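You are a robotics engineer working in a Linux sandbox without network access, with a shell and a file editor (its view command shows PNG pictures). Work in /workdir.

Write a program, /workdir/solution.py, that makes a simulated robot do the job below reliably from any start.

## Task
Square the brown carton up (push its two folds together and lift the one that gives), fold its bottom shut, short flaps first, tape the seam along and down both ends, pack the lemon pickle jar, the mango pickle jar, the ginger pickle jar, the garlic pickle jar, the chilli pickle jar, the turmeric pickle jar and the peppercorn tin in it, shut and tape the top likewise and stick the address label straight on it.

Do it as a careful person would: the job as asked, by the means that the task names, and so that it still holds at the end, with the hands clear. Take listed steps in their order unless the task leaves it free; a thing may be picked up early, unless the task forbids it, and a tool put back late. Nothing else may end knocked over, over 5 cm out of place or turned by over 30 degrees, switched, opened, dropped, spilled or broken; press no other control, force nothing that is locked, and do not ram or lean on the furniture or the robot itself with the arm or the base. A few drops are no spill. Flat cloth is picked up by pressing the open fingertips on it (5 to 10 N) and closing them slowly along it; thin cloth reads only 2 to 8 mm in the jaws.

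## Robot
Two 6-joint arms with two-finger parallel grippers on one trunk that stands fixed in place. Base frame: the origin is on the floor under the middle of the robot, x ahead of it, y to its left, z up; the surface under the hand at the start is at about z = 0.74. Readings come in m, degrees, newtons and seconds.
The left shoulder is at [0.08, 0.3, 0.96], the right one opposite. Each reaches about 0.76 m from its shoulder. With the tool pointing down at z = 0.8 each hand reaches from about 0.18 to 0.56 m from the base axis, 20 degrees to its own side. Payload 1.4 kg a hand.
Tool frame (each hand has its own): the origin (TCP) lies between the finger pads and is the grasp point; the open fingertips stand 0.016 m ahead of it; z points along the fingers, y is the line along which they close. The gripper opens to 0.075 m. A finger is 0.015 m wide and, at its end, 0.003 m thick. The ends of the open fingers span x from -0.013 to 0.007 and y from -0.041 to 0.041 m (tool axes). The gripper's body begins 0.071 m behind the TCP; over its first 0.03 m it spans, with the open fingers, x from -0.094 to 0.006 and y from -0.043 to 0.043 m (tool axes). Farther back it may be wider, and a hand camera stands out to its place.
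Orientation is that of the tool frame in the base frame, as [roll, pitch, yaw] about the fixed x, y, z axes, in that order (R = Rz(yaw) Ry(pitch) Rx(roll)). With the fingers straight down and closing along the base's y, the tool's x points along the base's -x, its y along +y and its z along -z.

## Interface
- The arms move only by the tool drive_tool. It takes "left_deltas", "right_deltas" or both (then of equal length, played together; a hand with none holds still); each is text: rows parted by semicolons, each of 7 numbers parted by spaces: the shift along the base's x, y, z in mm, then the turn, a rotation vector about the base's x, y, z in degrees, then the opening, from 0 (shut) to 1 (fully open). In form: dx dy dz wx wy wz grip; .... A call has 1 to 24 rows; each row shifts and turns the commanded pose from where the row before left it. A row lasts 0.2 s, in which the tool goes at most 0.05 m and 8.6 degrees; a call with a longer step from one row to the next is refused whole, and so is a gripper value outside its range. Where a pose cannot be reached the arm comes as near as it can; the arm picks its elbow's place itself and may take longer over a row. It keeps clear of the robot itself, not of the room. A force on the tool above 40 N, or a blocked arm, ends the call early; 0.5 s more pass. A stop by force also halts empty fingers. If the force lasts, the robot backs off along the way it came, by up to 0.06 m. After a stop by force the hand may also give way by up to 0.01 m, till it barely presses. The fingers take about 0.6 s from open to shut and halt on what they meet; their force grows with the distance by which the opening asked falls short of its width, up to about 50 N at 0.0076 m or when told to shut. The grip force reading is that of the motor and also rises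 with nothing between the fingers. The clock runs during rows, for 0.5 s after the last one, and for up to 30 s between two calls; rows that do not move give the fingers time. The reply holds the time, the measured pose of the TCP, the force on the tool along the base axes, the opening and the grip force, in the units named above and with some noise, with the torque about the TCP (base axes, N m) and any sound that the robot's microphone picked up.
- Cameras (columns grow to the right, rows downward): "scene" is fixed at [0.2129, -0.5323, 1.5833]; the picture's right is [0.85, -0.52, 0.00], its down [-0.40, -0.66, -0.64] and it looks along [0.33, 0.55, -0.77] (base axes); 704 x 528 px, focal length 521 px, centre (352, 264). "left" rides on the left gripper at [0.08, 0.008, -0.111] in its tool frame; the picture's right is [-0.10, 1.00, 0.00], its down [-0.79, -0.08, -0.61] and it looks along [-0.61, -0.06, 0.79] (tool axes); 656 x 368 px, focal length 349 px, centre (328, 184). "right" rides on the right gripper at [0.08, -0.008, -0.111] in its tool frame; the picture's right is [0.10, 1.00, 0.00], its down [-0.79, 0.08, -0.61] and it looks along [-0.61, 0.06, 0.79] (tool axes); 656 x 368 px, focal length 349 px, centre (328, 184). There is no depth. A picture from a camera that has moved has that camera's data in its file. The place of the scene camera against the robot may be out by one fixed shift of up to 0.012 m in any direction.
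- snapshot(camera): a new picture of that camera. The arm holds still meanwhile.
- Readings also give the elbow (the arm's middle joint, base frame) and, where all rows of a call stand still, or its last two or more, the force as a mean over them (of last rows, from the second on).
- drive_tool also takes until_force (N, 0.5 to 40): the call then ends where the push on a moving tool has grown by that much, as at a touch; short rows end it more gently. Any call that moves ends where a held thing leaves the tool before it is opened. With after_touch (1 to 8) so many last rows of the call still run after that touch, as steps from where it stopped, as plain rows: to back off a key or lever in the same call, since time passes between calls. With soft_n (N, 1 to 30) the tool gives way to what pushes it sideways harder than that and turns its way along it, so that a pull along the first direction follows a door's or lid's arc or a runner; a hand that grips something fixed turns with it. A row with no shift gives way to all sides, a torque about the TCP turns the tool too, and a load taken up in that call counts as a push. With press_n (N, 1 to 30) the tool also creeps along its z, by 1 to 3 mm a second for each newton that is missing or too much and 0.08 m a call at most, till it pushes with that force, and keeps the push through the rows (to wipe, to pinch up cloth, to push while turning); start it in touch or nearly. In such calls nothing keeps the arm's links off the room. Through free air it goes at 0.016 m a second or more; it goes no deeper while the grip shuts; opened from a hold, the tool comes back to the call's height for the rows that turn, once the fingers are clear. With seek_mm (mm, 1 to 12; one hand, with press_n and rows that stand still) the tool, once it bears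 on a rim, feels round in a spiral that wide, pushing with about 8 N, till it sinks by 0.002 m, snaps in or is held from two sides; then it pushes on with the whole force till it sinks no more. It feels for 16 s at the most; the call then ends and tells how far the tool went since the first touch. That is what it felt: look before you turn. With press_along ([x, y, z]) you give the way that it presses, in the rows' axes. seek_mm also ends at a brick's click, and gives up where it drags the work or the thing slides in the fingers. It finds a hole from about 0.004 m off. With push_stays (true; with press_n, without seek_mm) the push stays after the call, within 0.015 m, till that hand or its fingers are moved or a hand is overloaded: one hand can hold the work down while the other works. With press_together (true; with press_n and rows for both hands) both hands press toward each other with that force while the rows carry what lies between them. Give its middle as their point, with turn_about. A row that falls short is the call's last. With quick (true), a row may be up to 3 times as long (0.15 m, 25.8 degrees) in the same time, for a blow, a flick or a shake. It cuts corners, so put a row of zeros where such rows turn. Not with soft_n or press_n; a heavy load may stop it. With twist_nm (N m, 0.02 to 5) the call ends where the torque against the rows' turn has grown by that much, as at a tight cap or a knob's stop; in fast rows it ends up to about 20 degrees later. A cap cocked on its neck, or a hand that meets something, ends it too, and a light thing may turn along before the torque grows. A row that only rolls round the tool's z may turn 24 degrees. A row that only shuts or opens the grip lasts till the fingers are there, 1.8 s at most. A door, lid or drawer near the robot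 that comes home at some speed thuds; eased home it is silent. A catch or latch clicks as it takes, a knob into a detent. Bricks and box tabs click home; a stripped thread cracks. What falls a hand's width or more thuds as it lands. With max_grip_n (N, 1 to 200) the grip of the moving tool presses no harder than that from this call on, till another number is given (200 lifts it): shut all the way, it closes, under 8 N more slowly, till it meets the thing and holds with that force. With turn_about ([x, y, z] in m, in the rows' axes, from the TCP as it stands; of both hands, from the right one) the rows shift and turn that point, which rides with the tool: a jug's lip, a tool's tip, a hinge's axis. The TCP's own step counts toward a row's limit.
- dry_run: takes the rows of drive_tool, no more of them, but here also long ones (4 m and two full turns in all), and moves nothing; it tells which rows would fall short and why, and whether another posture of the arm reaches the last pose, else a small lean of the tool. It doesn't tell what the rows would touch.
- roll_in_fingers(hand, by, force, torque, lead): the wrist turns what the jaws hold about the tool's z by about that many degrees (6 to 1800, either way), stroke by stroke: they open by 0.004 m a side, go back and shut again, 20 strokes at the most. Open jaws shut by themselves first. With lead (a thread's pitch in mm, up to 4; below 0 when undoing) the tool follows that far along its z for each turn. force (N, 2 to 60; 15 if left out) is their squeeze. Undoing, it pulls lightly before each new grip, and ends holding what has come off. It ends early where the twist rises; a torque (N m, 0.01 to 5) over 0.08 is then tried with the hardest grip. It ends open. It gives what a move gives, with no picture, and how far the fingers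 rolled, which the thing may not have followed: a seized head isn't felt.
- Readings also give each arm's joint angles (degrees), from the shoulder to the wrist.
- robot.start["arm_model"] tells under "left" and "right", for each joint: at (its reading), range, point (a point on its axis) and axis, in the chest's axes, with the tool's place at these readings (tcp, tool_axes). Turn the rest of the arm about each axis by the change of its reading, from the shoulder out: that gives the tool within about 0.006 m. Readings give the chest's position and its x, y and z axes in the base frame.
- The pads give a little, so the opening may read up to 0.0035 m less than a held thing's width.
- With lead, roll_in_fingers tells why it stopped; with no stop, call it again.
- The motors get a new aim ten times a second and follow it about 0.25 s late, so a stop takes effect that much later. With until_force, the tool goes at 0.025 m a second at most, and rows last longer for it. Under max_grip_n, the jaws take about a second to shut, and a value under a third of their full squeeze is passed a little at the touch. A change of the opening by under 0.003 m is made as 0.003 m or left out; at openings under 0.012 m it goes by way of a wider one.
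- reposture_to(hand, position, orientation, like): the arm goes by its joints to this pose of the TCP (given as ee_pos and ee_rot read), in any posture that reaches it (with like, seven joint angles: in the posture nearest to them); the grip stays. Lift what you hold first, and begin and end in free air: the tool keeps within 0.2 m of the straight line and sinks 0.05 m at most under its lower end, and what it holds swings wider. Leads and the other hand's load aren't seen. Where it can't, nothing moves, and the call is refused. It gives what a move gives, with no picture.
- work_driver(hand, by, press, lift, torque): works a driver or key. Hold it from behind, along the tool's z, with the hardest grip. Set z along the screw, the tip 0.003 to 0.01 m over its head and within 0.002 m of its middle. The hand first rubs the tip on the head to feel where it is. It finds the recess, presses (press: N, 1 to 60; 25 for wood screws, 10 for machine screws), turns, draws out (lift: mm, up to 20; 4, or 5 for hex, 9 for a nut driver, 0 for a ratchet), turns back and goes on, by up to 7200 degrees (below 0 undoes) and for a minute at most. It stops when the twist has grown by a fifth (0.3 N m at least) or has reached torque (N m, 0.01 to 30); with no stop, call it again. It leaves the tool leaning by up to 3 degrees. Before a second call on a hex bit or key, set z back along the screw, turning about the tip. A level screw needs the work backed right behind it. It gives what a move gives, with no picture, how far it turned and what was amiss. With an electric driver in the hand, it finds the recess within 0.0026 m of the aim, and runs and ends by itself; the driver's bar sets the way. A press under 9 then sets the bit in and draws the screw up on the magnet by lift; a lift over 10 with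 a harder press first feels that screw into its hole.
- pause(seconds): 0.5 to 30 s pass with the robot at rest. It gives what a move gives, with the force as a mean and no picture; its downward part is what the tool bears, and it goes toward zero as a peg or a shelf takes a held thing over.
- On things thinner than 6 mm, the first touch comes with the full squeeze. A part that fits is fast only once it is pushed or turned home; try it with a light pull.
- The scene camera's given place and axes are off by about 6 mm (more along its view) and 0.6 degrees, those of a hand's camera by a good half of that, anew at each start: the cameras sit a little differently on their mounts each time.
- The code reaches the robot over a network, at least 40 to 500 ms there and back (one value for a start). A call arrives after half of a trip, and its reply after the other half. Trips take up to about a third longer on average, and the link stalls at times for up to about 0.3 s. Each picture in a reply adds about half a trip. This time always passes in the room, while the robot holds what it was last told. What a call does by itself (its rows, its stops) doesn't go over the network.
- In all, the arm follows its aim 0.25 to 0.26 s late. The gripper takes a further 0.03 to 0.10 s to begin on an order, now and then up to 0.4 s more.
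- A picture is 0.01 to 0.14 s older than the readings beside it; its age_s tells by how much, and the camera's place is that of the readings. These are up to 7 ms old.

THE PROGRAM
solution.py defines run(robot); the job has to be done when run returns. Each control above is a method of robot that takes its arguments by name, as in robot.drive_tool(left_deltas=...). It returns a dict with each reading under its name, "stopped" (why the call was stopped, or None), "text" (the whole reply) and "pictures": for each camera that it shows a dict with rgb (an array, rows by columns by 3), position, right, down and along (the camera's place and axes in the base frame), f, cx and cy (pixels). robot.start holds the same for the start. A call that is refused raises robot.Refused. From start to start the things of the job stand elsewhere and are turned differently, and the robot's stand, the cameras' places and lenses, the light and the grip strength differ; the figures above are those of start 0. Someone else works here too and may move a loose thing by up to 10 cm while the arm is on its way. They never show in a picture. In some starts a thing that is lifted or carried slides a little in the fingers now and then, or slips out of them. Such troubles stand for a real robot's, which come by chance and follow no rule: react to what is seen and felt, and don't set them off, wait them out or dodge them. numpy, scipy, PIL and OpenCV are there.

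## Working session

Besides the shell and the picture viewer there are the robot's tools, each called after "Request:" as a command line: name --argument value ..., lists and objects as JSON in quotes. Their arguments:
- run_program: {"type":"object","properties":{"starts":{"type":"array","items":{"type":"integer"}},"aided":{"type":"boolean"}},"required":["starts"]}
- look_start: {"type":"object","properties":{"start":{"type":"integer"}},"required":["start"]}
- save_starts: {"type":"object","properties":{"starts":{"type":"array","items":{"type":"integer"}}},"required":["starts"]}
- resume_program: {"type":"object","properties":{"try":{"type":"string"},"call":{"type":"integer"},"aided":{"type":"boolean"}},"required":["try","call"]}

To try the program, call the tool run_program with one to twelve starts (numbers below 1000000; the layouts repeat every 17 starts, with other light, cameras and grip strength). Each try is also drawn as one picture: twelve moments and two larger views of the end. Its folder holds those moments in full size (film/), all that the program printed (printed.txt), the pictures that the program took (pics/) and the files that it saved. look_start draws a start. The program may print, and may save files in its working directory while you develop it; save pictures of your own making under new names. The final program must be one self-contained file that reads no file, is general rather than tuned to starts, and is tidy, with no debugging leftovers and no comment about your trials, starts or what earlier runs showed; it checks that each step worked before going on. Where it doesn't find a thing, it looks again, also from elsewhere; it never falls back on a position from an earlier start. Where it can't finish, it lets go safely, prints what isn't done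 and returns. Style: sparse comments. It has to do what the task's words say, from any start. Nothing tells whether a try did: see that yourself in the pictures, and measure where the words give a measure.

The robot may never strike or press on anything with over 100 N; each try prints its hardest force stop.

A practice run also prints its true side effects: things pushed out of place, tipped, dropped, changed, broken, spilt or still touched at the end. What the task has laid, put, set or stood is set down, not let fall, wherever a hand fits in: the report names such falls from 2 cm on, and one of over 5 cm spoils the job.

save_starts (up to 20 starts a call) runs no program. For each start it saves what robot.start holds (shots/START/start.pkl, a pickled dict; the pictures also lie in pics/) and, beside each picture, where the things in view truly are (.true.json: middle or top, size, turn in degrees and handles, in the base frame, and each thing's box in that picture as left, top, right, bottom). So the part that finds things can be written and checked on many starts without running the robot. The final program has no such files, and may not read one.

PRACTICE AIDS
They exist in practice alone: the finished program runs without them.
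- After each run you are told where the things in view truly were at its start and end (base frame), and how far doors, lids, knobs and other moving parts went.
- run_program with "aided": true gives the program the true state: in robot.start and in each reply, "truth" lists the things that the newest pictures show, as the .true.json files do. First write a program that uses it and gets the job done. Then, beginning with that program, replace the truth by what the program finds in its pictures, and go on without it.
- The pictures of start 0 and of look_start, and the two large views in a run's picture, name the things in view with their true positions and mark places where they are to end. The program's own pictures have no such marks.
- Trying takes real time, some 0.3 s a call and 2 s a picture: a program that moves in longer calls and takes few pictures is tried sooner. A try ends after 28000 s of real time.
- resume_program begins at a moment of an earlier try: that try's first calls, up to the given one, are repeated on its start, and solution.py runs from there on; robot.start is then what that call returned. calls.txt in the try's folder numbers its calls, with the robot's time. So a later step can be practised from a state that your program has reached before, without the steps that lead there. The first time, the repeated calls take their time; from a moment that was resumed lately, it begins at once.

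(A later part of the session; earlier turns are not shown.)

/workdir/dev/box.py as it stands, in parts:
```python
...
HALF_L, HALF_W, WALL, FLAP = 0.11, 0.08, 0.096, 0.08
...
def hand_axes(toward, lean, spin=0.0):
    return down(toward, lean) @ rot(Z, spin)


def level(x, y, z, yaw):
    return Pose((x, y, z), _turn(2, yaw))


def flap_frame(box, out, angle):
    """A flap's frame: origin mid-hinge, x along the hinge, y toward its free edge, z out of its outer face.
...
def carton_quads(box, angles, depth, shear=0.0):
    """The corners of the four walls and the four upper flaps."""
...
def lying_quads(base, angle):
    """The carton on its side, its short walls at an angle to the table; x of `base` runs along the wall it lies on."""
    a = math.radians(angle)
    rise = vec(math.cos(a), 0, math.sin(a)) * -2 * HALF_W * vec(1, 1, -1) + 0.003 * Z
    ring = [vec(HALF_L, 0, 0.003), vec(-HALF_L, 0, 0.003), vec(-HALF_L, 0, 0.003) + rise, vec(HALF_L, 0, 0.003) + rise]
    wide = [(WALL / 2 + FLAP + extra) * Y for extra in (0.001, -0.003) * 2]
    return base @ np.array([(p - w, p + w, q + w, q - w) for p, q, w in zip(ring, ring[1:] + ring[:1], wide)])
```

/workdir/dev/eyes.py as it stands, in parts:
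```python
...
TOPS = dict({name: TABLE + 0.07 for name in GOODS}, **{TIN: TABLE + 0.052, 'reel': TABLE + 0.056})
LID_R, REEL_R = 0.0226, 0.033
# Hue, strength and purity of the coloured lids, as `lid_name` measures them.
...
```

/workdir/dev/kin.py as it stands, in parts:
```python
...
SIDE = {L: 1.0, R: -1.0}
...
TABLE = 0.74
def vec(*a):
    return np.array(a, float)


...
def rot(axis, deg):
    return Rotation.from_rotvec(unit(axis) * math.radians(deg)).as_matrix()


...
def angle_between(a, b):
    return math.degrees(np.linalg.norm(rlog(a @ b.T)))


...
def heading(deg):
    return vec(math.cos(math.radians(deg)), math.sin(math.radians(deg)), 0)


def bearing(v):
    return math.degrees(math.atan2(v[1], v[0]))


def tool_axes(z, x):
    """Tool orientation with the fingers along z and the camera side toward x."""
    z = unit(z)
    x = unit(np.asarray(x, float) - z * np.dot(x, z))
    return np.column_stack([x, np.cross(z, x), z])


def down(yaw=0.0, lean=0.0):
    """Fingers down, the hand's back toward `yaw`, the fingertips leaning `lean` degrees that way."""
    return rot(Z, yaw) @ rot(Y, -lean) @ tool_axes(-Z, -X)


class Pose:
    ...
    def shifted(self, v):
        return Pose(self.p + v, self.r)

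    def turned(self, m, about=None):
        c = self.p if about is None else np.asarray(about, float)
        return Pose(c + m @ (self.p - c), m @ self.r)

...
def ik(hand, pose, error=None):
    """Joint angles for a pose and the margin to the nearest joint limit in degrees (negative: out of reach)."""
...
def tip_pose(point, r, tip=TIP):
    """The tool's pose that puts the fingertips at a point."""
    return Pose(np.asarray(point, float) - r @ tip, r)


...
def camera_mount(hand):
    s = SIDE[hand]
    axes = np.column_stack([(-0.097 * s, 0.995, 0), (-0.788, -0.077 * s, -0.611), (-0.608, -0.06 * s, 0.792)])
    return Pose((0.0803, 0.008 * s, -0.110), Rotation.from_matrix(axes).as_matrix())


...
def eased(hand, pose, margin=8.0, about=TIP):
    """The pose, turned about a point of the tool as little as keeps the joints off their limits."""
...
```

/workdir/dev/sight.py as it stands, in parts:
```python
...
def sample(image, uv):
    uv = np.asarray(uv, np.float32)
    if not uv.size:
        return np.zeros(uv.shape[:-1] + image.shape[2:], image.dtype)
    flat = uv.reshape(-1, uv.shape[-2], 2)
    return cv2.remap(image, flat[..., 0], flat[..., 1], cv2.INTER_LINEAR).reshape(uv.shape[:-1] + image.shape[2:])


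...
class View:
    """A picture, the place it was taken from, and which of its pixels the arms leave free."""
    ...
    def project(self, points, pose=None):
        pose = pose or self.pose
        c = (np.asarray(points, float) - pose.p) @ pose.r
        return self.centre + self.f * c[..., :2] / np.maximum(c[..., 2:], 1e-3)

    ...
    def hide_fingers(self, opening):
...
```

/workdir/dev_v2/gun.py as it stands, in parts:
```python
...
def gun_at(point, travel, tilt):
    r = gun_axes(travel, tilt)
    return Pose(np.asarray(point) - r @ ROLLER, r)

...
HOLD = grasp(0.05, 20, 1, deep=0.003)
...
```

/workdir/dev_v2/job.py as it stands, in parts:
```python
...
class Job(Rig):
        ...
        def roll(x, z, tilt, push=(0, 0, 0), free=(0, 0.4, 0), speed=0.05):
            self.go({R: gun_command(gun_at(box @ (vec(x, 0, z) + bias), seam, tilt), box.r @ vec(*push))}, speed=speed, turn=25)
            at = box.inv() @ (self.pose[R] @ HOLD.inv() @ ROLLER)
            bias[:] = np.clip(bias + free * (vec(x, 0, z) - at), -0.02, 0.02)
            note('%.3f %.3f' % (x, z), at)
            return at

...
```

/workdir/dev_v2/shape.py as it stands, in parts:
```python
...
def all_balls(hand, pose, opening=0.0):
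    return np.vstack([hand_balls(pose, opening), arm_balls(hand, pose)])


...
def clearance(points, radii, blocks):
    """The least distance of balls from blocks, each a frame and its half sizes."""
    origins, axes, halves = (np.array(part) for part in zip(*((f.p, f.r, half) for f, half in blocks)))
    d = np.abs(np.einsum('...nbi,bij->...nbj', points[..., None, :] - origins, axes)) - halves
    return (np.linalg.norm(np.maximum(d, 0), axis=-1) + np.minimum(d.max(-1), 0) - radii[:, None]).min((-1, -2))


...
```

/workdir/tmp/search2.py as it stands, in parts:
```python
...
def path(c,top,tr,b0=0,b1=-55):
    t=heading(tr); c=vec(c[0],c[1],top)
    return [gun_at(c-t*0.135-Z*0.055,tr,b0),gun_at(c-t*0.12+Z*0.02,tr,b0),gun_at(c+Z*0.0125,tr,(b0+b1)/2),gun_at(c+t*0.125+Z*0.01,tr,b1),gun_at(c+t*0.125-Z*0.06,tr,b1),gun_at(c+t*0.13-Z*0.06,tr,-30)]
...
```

View /workdir/tmp/m.png

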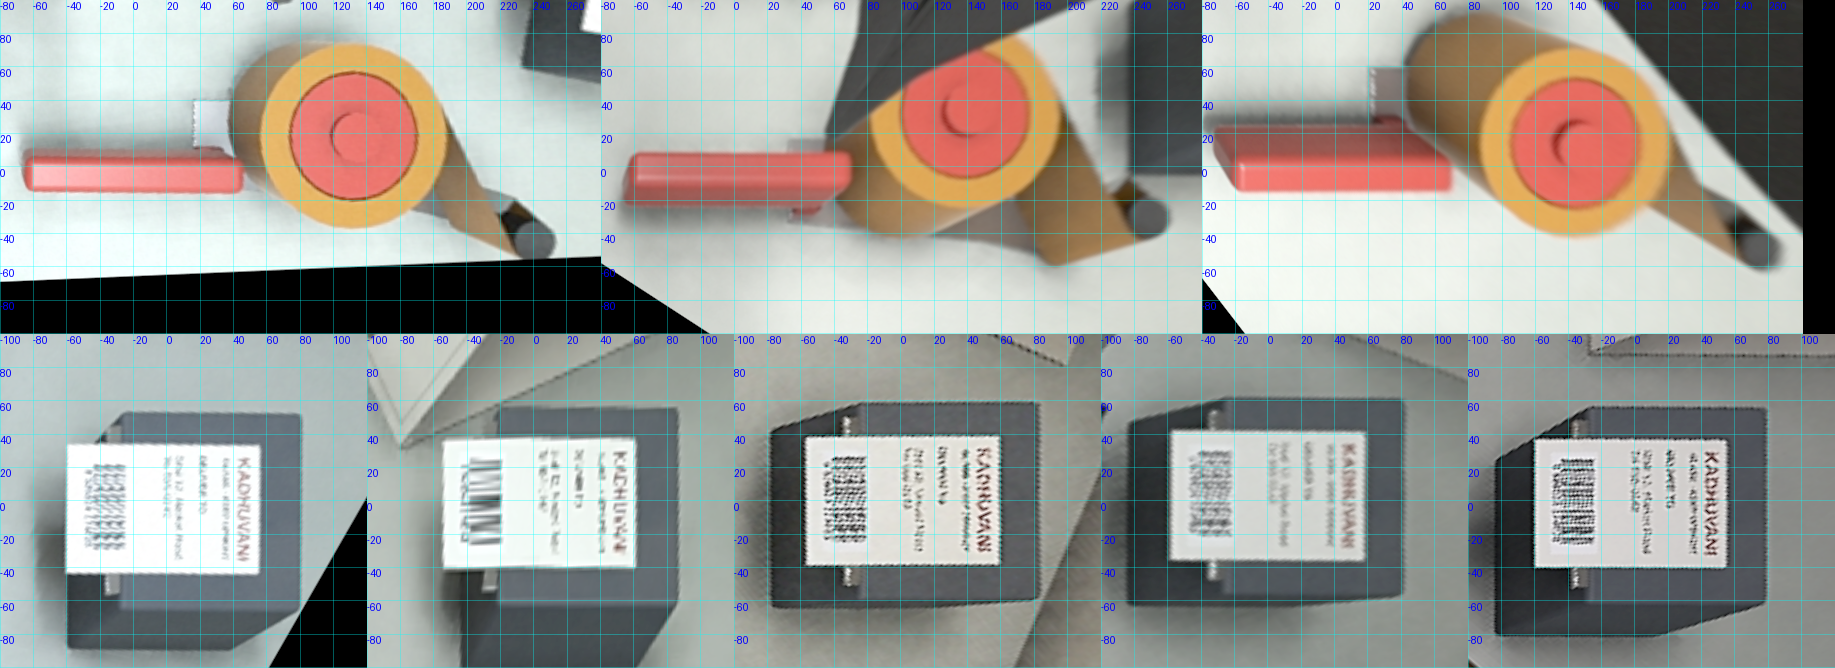

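```bash
cd /workdir; sed -i 's/LID_R, REEL_R = 0.0226, 0.033/LID_R, REEL_R = 0.0226, 0.0375/' dev/eyes.py; cat > tmp/pick2.py <<'P'
import sys; sys.path.insert(0,'/workdir/dev')
from eyes import *
from gun import *
np.set_printoptions(precision=2,suppress=True,linewidth=160)
rnd=np.random.default_rng(1)
shot=dict(rgb=np.zeros((368,656,3),np.uint8),f=348.7,cx=328,cy=184,right=X,down=Y,along=Z,position=(0,0,0))
states=[carton_quads(level(0.455,-0.05,0.916,130),(0,0,0,0),0.176),carton_quads(level(0.455,-0.06,0.838,141),(0,0,0,0),0.096),carton_quads(level(0.375,0.05,0.838,143),(0,0,0,0),0.096),
  lying_quads(level(0.42,0.01,TABLE,100),88),lying_quads(level(0.42,0.01,TABLE,100),2)]
pts=[np.vstack([q.reshape(-1,3),(q+np.roll(q,1,1)).reshape(-1,3)/2]) for q in states]
blocks=[(Pose((0.85,0,0.9)),vec(0.25,1,0.17)),(Pose((0.5,1.47,1)),vec(1,1,1)),(Pose((0.43,-0.02,0.87)),vec(0.17,0.2,0.13))]
for h in (L,R):
    V=View(h,shot,np.zeros(6)+20);V.hide_fingers(0);out=[]
    for k in range(25000):
        p=vec(rnd.integers(4,11)*0.05,SIDE[h]*rnd.integers(4,9)*0.05-(0.05 if h==R else 0),rnd.integers(19,25)*0.05);a=(int(rnd.integers(-12,12)*15),int(rnd.integers(0,5)*15),int(rnd.integers(-12,12)*15))
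        pose=Pose(p,hand_axes(*a));q,m=ik(h,pose)
        if m<16: continue
        c=pose@camera_mount(h);s=[(sample(V.usable,V.project(P,c))>0.99).mean() for P in pts]
        if np.mean(s)<0.7: continue
        b=all_balls(h,pose)
        if clearance(b[:,:3],b[:,3],blocks)<0.03 or clearance(b[:-11,:3],b[:-11,3],[TRUNK])<0.04: continue
        out.append((np.mean(s)+min(s)-0.001*abs(q[5]),p,a,np.round(q),np.round(s,2),c.p))
    for o in sorted(out,key=lambda o:-o[0])[:5]: print(h,*o[1:])
def tipped(tube, spot, n=9, bend=22.0, skew=48.0):
    hinge = vec(-WALL / 2, 0.03, HALF_W - 0.002)
    flat = Pose(hinge + vec(-0.058, 0, 0), tool_axes(heading(-skew), heading(90 - skew)))
    bent = flat.turned(rot(Y, bend), hinge)
    y0, y1 = bearing(tube.r[:, 0]), bearing(spot.r[:, 0]) - 90
    out = []
    for t in np.linspace(0, 1, n + 1):
        a = math.radians(90 * t)
        p = tube.p + (spot.p - tube.p) * t
        p[2] = TABLE + (FLAP + WALL / 2) * math.sin(a) + HALF_W * math.cos(a) + (0.012 if t else 0)
        last = Pose(p, rot(Z, y0 + (y1 - y0) * t) @ rot(Y, 90 * t))
        out.append(last @ bent)
    last = last.shifted(-0.014 * Z)
    return out+[last @ bent, last @ flat]
for yaw in (120,127,134,141):
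  for xy in ((0.455,-0.05),(0.44,-0.04)):
    box=level(*xy,0.916,yaw)
    flip=[round(ik(L,p)[1]) for p in tipped(Pose((0.43,0.02,0.82)),box)][-5:]
    o=[]
    for h in (L,R):
        out=X*SIDE[h];ps=[tip_pose(flap_frame(box,out,a)@vec(0,r,0.005),down(bearing(box.r@-out),ln)) for a,r,ln in ((0,0.066,30),(40,0.066,30),(90,0.06,28),(135,0.054,20),(163,0.05,13))]
        o.append([round(angle_between(eased(h,p,14).r,p.r)) for p in ps])
    lf=[round(ik(h,tip_pose(flap_frame(box,-Y*SIDE[h],a)@vec(0,0.064,0.004)+0.02*box.r[:,0],ax))[1]) for h,ax in ((L,hand_axes(yaw+150,55,0)),(R,down(yaw-78,48))) for a in (0,90)]
    tp=[round(ik(R,gun_at(box@vec(x,0,z),yaw,t)@HOLD)[1]) for x,z,t in ((-0.17,-0.04,3),(-0.12,0.02,3),(-0.05,0.01,-10),(0.03,0.01,-34),(0.12,0.01,-50),(0.125,-0.06,-60),(0.15,-0.06,-34),(0.15,0.06,-25))]
    print(yaw,xy,'flip',flip,'short',o,'long',lf,'tape',tp)
P
python tmp/pick2.py
```

```text
left [0.25 0.3  1.1 ] (0, 45, 45) [-18. -43. 113.  67.  13.  32.] [0.92 1.   0.84 1.   1.  ] [0.14 0.36 1.14]
left [0.25 0.3  1.  ] (-30, 30, -15) [ 12. -31. 124.  64. -20.  23.] [1.   1.   0.89 0.84 0.91] [0.14 0.35 1.06]
left [0.25 0.3  1.  ] (-45, 30, -30) [ 17. -25. 121.  69. -26.  28.] [1.   1.   0.89 0.84 0.91] [0.14 0.36 1.06]
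left [0.35 0.3  1.05] (-30, 30, 15) [  3. -11. 101.  65. -16.  44.] [0.84 0.97 0.83 0.84 0.94] [0.26 0.38 1.11]
left [0.4 0.2 1.2] (-60, 60, -150) [ 11.  -2.  85.  67. -55. -95.] [0.83 0.92 0.97 0.88 0.94] [0.33 0.23 1.31]
right [ 0.4 -0.4  1.1] (30, 45, -45) [-27.  -5.  90.  66.  36. -92.] [0.88 1.   1.   1.   0.81] [ 0.33 -0.51  1.14]
right [ 0.2  -0.3   1.05] (0, 45, -30) [ 24. -57. 126.  69. -17. -13.] [0.86 1.   0.77 0.91 0.75] [ 0.08 -0.35  1.08]
right [ 0.4  -0.25  1.1 ] (0, 30, -60) [ 18.   0.  81.  70.  -9. -45.] [0.8  0.94 0.77 0.84 0.81] [ 0.32 -0.32  1.18]
right [ 0.25 -0.25  1.15] (15, 60, -90) [ 54. -52. 118.  61. -33. -68.] [0.83 0.97 0.78 0.81 0.78] [ 0.18 -0.35  1.21]
right [ 0.35 -0.45  0.95] (30, 45, -15) [-41.  -2. 119.  46.  42. -80.] [0.77 0.97 0.77 0.84 0.94] [ 0.25 -0.54  0.97]
120 (0.455, -0.05) flip [24, 17, 13, 16, 40] short [[0, 0, 0, 0, 0], [19, 15, 8, 3, 2]] long [12, 41, 53, 57] tape [56, 57, 72, 51, 30, 24, 38, 26]
120 (0.44, -0.04) flip [30, 23, 21, 24, 47] short [[0, 0, 0, 0, 0], [18, 14, 7, 2, 0]] long [20, 41, 52, 55] tape [58, 62, 71, 48, 28, 22, 36, 24]
127 (0.455, -0.05) flip [31, 26, 27, 30, 48] short [[0, 0, 0, 0, 0], [23, 19, 11, 6, 4]] long [27, 46, 54, 58] tape [50, 46, 69, 59, 35, 28, 44, 39]
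127 (0.44, -0.04) flip [36, 33, 35, 38, 55] short [[0, 0, 0, 0, 0], [22, 17, 10, 5, 2]] long [35, 46, 52, 56] tape [52, 51, 72, 56, 33, 27, 41, 37]
134 (0.455, -0.05) flip [36, 36, 40, 44, 55] short [[0, 0, 0, 0, 0], [28, 23, 15, 11, 9]] long [41, 52, 56, 59] tape [37, 34, 65, 64, 40, 33, 50, 51]
134 (0.44, -0.04) flip [42, 42, 48, 51, 63] short [[0, 0, 0, 0, 0], [26, 21, 13, 9, 7]] long [45, 51, 54, 57] tape [44, 40, 68, 64, 38, 31, 47, 49]
141 (0.455, -0.05) flip [42, 44, 52, 56, 61] short [[0, 0, 0, 0, 0], [34, 27, 20, 16, 15]] long [51, 58, 58, 61] tape [22, 22, 59, 60, 46, 38, 52, 61]
141 (0.44, -0.04) flip [47, 50, 60, 60, 68] short [[0, 0, 0, 0, 0], [31, 25, 18, 14, 13]] long [51, 58, 57, 59] tape [29, 28, 63, 60, 44, 36, 53, 60]
```

```bash
cd /workdir; ls; wc -l dev/*.py; cat dev/kin.py dev/motion.py
```

```text
dev
dev_old
dev_v2
pics
runs
shots
solution.py
start0
tmp
   45 dev/box.py
  107 dev/devtools.py
   89 dev/eyes.py
   33 dev/gun.py
   34 dev/jars.py
  208 dev/job.py
  215 dev/kin.py
    7 dev/layouts.py
  112 dev/motion.py
   70 dev/plan.py
  112 dev/shape.py
  192 dev/sight.py
   25 dev/viz.py
 1249 total
import math
import numpy as np
import cv2
from scipy.spatial.transform import Rotation
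from scipy.optimize import least_squares

L, R = 'left', 'right'
SIDE = {L: 1.0, R: -1.0}
OTHER = {L: R, R: L}
X, Y, Z = np.eye(3)
TABLE = 0.74


def vec(*a):
    return np.array(a, float)


def unit(v):
    v = np.asarray(v, float)
    return v / np.linalg.norm(v)


def rot(axis, deg):
    return Rotation.from_rotvec(unit(axis) * math.radians(deg)).as_matrix()


def rexp(v):
    return Rotation.from_rotvec(v).as_matrix()


def rlog(m):
    return Rotation.from_matrix(m).as_rotvec()


def angle_between(a, b):
    return math.degrees(np.linalg.norm(rlog(a @ b.T)))


def wrap(deg, period=360.0):
    return (deg + period / 2) % period - period / 2


def heading(deg):
    return vec(math.cos(math.radians(deg)), math.sin(math.radians(deg)), 0)


def bearing(v):
    return math.degrees(math.atan2(v[1], v[0]))


def tool_axes(z, x):
    """Tool orientation with the fingers along z and the camera side toward x."""
    z = unit(z)
    x = unit(np.asarray(x, float) - z * np.dot(x, z))
    return np.column_stack([x, np.cross(z, x), z])


def down(yaw=0.0, lean=0.0):
    """Fingers down, the hand's back toward `yaw`, the fingertips leaning `lean` degrees that way."""
    return rot(Z, yaw) @ rot(Y, -lean) @ tool_axes(-Z, -X)


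class Pose:
    def __init__(self, p=(0, 0, 0), r=None):
        self.p = np.array(p, float)
        self.r = np.eye(3) if r is None else np.array(r, float)

    def __matmul__(self, o):
        if isinstance(o, Pose):
            return Pose(self.p + self.r @ o.p, self.r @ o.r)
        return np.asarray(o, float) @ self.r.T + self.p

    def inv(self):
        return Pose(-self.r.T @ self.p, self.r.T)

    def shifted(self, v):
        return Pose(self.p + v, self.r)

    def turned(self, m, about=None):
        c = self.p if about is None else np.asarray(about, float)
        return Pose(c + m @ (self.p - c), m @ self.r)

    def toward(self, o, t):
        return Pose(self.p + t * (o.p - self.p), rexp(t * rlog(o.r @ self.r.T)) @ self.r)

    def __repr__(self):
        return 'Pose(%s, z%s x%s)' % (np.round(self.p, 4), np.round(self.r[:, 2], 3), np.round(self.r[:, 0], 3))


# Joints: base yaw (to the left), shoulder, elbow, wrist pitch, wrist yaw (to the left), roll.
UPPER, FORE, FORE_TILT, WRIST = 0.264, math.hypot(0.245, 0.06), math.degrees(math.atan2(0.06, 0.245)), 0.074
WRIST_TO_TCP, TIP = vec(0.044, 0, 0.1663), vec(-0.003, 0, 0.016)
Q_LOW = vec(-148, -88, 2, -88, -88, -118)
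Q_HIGH = vec(148, 118, 175, 88, 88, 118)

# How far each arm's joints (degrees) and foot (m) lie from where they are read; the survey finds it.
AS_READ = np.zeros(9)
ERROR = {L: AS_READ, R: AS_READ}


def joints_from_reading(hand, a):
    s = -SIDE[hand]
    return vec(s * a[0], a[1], a[3], a[4], -s * (a[5] - 90), s * a[6])


def reading_from_joints(hand, q):
    s = -SIDE[hand]
    return [s * q[0], q[1], 0.0, q[2], q[3], 90 - s * q[4], s * q[5]]


def _turn(i, deg):
    c, s = math.cos(math.radians(deg)), math.sin(math.radians(deg))
    if i == 0:
        return np.array([[1, 0, 0], [0, c, -s], [0, s, c]])
    if i == 1:
        return np.array([[c, 0, s], [0, 1, 0], [-s, 0, c]])
    return np.array([[c, -s, 0], [s, c, 0], [0, 0, 1]])


def foot(hand):
    return vec(0.06, 0.3 * SIDE[hand], 0.96)


def chain(hand, q, error=None):
    """The tool's pose, and a point on and the direction of each joint's axis."""
    error = ERROR[hand] if error is None else error
    q, base = q + error[:6], foot(hand) + error[6:]
    r1 = _turn(2, q[0])
    shoulder = base + 0.02 * r1[:, 0]
    r2 = r1 @ _turn(1, q[1])
    elbow = shoulder + UPPER * r2[:, 2]
    r3 = r2 @ _turn(1, q[2] - 90)
    pitch = elbow + r3 @ vec(0.245, 0, 0.06)
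    r4 = r3 @ _turn(1, q[3])
    wrist = pitch + WRIST * r4[:, 0]
    r5 = r4 @ _turn(2, q[4])
    r6 = r5 @ _turn(0, q[5]) @ np.array([[0, 0, 1], [0, 1, 0], [-1, 0, 0]])
    points = np.array([base, shoulder, elbow, pitch, wrist, wrist])
    axes = np.array([Z, r1[:, 1], r1[:, 1], r1[:, 1], r4[:, 2], r5[:, 0]])
    return Pose(wrist + r6 @ WRIST_TO_TCP, r6), points, axes


def fk(hand, q, error=None):
    return chain(hand, q, error)[0]


def ik(hand, pose, error=None):
    """Joint angles for a pose and the margin to the nearest joint limit in degrees (negative: out of reach)."""
    error = ERROR[hand] if error is None else error
    w = pose.p - pose.r @ WRIST_TO_TCP - foot(hand) - error[6:]
    q1 = bearing(w)
    m = _turn(2, -q1) @ pose.r
    zx, zy, zz = m[:, 2]
    q5 = math.degrees(math.asin(max(-1.0, min(1.0, zy))))
    dip = math.degrees(math.atan2(-zz, zx))
    a = math.hypot(w[0], w[1]) - 0.02 - WRIST * math.cos(math.radians(dip))
    b = w[2] + WRIST * math.sin(math.radians(dip))
    d = math.hypot(a, b)
    c = (d * d - UPPER ** 2 - FORE ** 2) / (2 * UPPER * FORE)
    bend = math.acos(max(-1.0, min(1.0, c)))
    q2 = math.degrees(math.atan2(a, b) - math.atan2(FORE * math.sin(bend), UPPER + FORE * math.cos(bend)))
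    q3 = math.degrees(bend) + FORE_TILT
    q4 = wrap(dip + 90 - q2 - q3)
    rest = (_turn(1, dip) @ _turn(2, q5)).T @ m
    q6 = math.degrees(math.atan2(rest[2, 1], rest[1, 1]))
    q = vec(q1, q2, q3, q4, q5, q6) - error[:6]
    margin = min((q - Q_LOW).min(), (Q_HIGH - q).min(), (UPPER + FORE - 0.004 - d) * 500)
    return q, margin


def jacobian(hand, q, point=None):
    pose, points, axes = chain(hand, q)
    p = pose.p if point is None else point
    return np.vstack([np.cross(axes, p - points).T, axes.T])


def tip_pose(point, r, tip=TIP):
    """The tool's pose that puts the fingertips at a point."""
    return Pose(np.asarray(point, float) - r @ tip, r)


STIFFNESS = vec(80, 80, 80, 20, 10, 10)


def loaded(hand, pose, force, point=None):
    """The command that makes the soft arm push with a force while it stands at the pose."""
    q = ik(hand, pose)[0]
    torque = jacobian(hand, q, point)[:3].T @ np.asarray(force, float)
    return fk(hand, q + np.degrees(torque / STIFFNESS))


def camera_mount(hand):
    s = SIDE[hand]
    axes = np.column_stack([(-0.097 * s, 0.995, 0), (-0.788, -0.077 * s, -0.611), (-0.608, -0.06 * s, 0.792)])
    return Pose((0.0803, 0.008 * s, -0.110), Rotation.from_matrix(axes).as_matrix())


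def viewing(hand, eye, target, below):
    """The tool's pose that puts its camera at `eye`, looking at `target`, the picture's down toward `below`."""
    along = unit(np.asarray(target, float) - eye)
    d = unit(np.asarray(below, float) - along * np.dot(below, along))
    return Pose(eye, np.column_stack([np.cross(d, along), d, along])) @ camera_mount(hand).inv()


def eased(hand, pose, margin=8.0, about=TIP):
    """The pose, turned about a point of the tool as little as keeps the joints off their limits."""
    if ik(hand, pose)[1] >= margin:
        return pose
    pivot = pose @ about

    def misfit(v):
        q, least = ik(hand, pose.turned(rexp(v), pivot))
        return np.r_[np.degrees(v), 8 * np.maximum(margin - np.r_[q - Q_LOW, Q_HIGH - q, least], 0)]

    return pose.turned(rexp(least_squares(misfit, np.zeros(3), x_scale=0.1, max_nfev=40).x), pivot)
from kin import *
import re


class Trouble(Exception):
    pass


class Rig:
    """Both arms: readings, the commanded poses and motion along paths."""

    def __init__(self, robot):
        self.robot = robot
        self.reading, self.q, self.force, self.width = {}, {}, {}, {}
        self.read(robot.start)
        self.aim, self.sent = dict(self.reading), dict(self.reading)
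        self.grip = {h: min(1.0, self.width[h] / 0.0745) for h in (L, R)}

    def read(self, reply):
        self.reply = reply
        for h in (L, R) if 'clock' in reply else ():
            self.reading[h] = Pose(reply[h + '_ee_pos'], Rotation.from_euler('xyz', reply[h + '_ee_rot'], degrees=True).as_matrix())
            self.q[h] = joints_from_reading(h, reply[h + '_joint angles'])
            self.force[h] = np.array(reply.get(h + '_mean force', reply[h + '_wrist_force']), float)
            self.width[h] = reply[h + '_width']
        self.pose = {h: self.reading[h] @ fk(h, self.q[h], AS_READ).inv() @ fk(h, self.q[h]) for h in (L, R)}

    def call(self, name, **args):
        self.read(getattr(self.robot, name)(**args))
        return self.reply

    def tip(self, hand):
        return self.pose[hand] @ TIP

    def play(self, paths, **options):
        """Plays lists of (pose, grip), one entry a row; returns why it stopped, or None."""
        n = max(len(p) for p in paths.values())
        rows = {}
        for h, path in paths.items():
            rows[h], last = [], self.sent[h]
            for pose, grip in list(path) + [path[-1]] * (n - len(path)):
                q, margin = ik(h, pose)
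                if margin < -5:
                    raise Trouble('the %s hand cannot reach %s' % (h, np.round(pose.p, 2)))
                to = fk(h, q, AS_READ)
                last = last.toward(to, 1 / max(1, np.linalg.norm(to.p - last.p) / 0.0495, angle_between(to.r, last.r) / 8.5))
                rows[h].append((pose, last, grip))
        for i in range(0, n, 24):
            parts = {h: [(self.aim[h], self.sent[h], self.grip[h])] + rows[h][i:i + 24] for h in rows}
            text = {h + '_deltas': ';'.join('%.3f %.3f %.3f %.3f %.3f %.3f %.4f' % (*(b.p - a.p) * 1000, *np.degrees(rlog(b.r @ a.r.T)), grip)
                                            for (_, a, _), (_, b, grip) in zip(part, part[1:])) for h, part in parts.items()}
            reply = self.call('drive_tool', **text, **options)
            row = re.search(r'row (\d+)', reply['stopped'] or '')
            for h, part in parts.items():
                self.aim[h], self.sent[h], self.grip[h] = part[min(int(row.group(1)), len(part) - 1) if row else -1]
                if row:
                    self.aim[h], self.sent[h] = self.pose[h], self.reading[h]
            if reply['stopped']:
                return reply['stopped']
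            for key, note in reply.items():
                short = re.findall(r'short by ([\d.]+) m and ([\d.]+) deg', str(note)) if 'out of reach' in key else []
                if any(float(m) > 0.015 or float(deg) > 12 for m, deg in short):
                    raise Trouble(key)
        return None

    def place(self, hand, pose):
        """Goes to a pose given outright, which also brings the commanded pose back in step."""
        q = ik(hand, pose)[0]
        to = fk(hand, q, AS_READ)
        self.call('reposture_to', hand=hand, position=to.p.tolist(), like=[float(v) for v in reading_from_joints(hand, q)],
                  orientation=Rotation.from_matrix(to.r).as_euler('xyz', degrees=True).tolist())
        self.aim[hand], self.sent[hand] = pose, to

    def go(self, targets, speed=0.2, turn=38.0, grip=None, rest=0, **options):
        """Straight moves through each hand's list of poses, in step with one another."""
        targets = {h: [eased(h, p, 4) for p in ([t] if isinstance(t, Pose) else t)] for h, t in targets.items()}
        paths, at = {h: [] for h in targets}, self.aim
        for k in range(max(len(t) for t in targets.values())):
            to = {h: t[min(k, len(t) - 1)] for h, t in targets.items()}
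            seconds = max(max(np.linalg.norm(to[h].p - at[h].p) / speed, angle_between(to[h].r, at[h].r) / turn) for h in to)
            n = max(1, math.ceil(seconds / 0.2 - 1e-6))
            for h in to:
                paths[h] += [(at[h].toward(to[h], (i + 1) / n), (grip or {}).get(h, self.grip[h])) for i in range(n)]
            at = to
        return self.play({h: path + [path[-1]] * rest for h, path in paths.items()}, **options)

    def swing(self, targets, grip=None, speed=0.22, **options):
        """Moves through each hand's list of poses with the joints turning evenly."""
        paths = {}
        for h, poses in targets.items():
            q, paths[h] = ik(h, self.aim[h])[0], []
            for pose in [poses] if isinstance(poses, Pose) else poses:
                to = ik(h, eased(h, pose, 4))[0]
                fine = [fk(h, q + (to - q) * t) for t in np.linspace(0, 1, 13)]
                seconds = 12 * max(max(np.linalg.norm(a.p - b.p) / speed, angle_between(a.r, b.r) / 40.0) for a, b in zip(fine, fine[1:]))
                n = max(1, math.ceil(seconds / 0.2), math.ceil(np.abs(to - q).max() / 12))
                paths[h] += [(fk(h, q + (to - q) * (i + 1) / n), (grip or {}).get(h, self.grip[h])) for i in range(n)]
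                q = to
        return self.play(paths, **options)

    def jaws(self, grips, **options):
        return self.play({h: [(self.aim[h], g)] for h, g in grips.items()}, **options)

    def settle(self, hand, pose, tries=2, within=0.002, speed=0.1):
        """Goes to the pose and makes up for what the soft joints leave; returns the offset that this took."""
        bias = np.zeros(3)
        for k in range(tries + 1):
            self.go({hand: pose.shifted(bias)}, speed=speed)
            miss = pose.p - self.pose[hand].p
            if k == tries or np.linalg.norm(miss) < within:
                return bias
            bias = bias + 0.85 * miss
```

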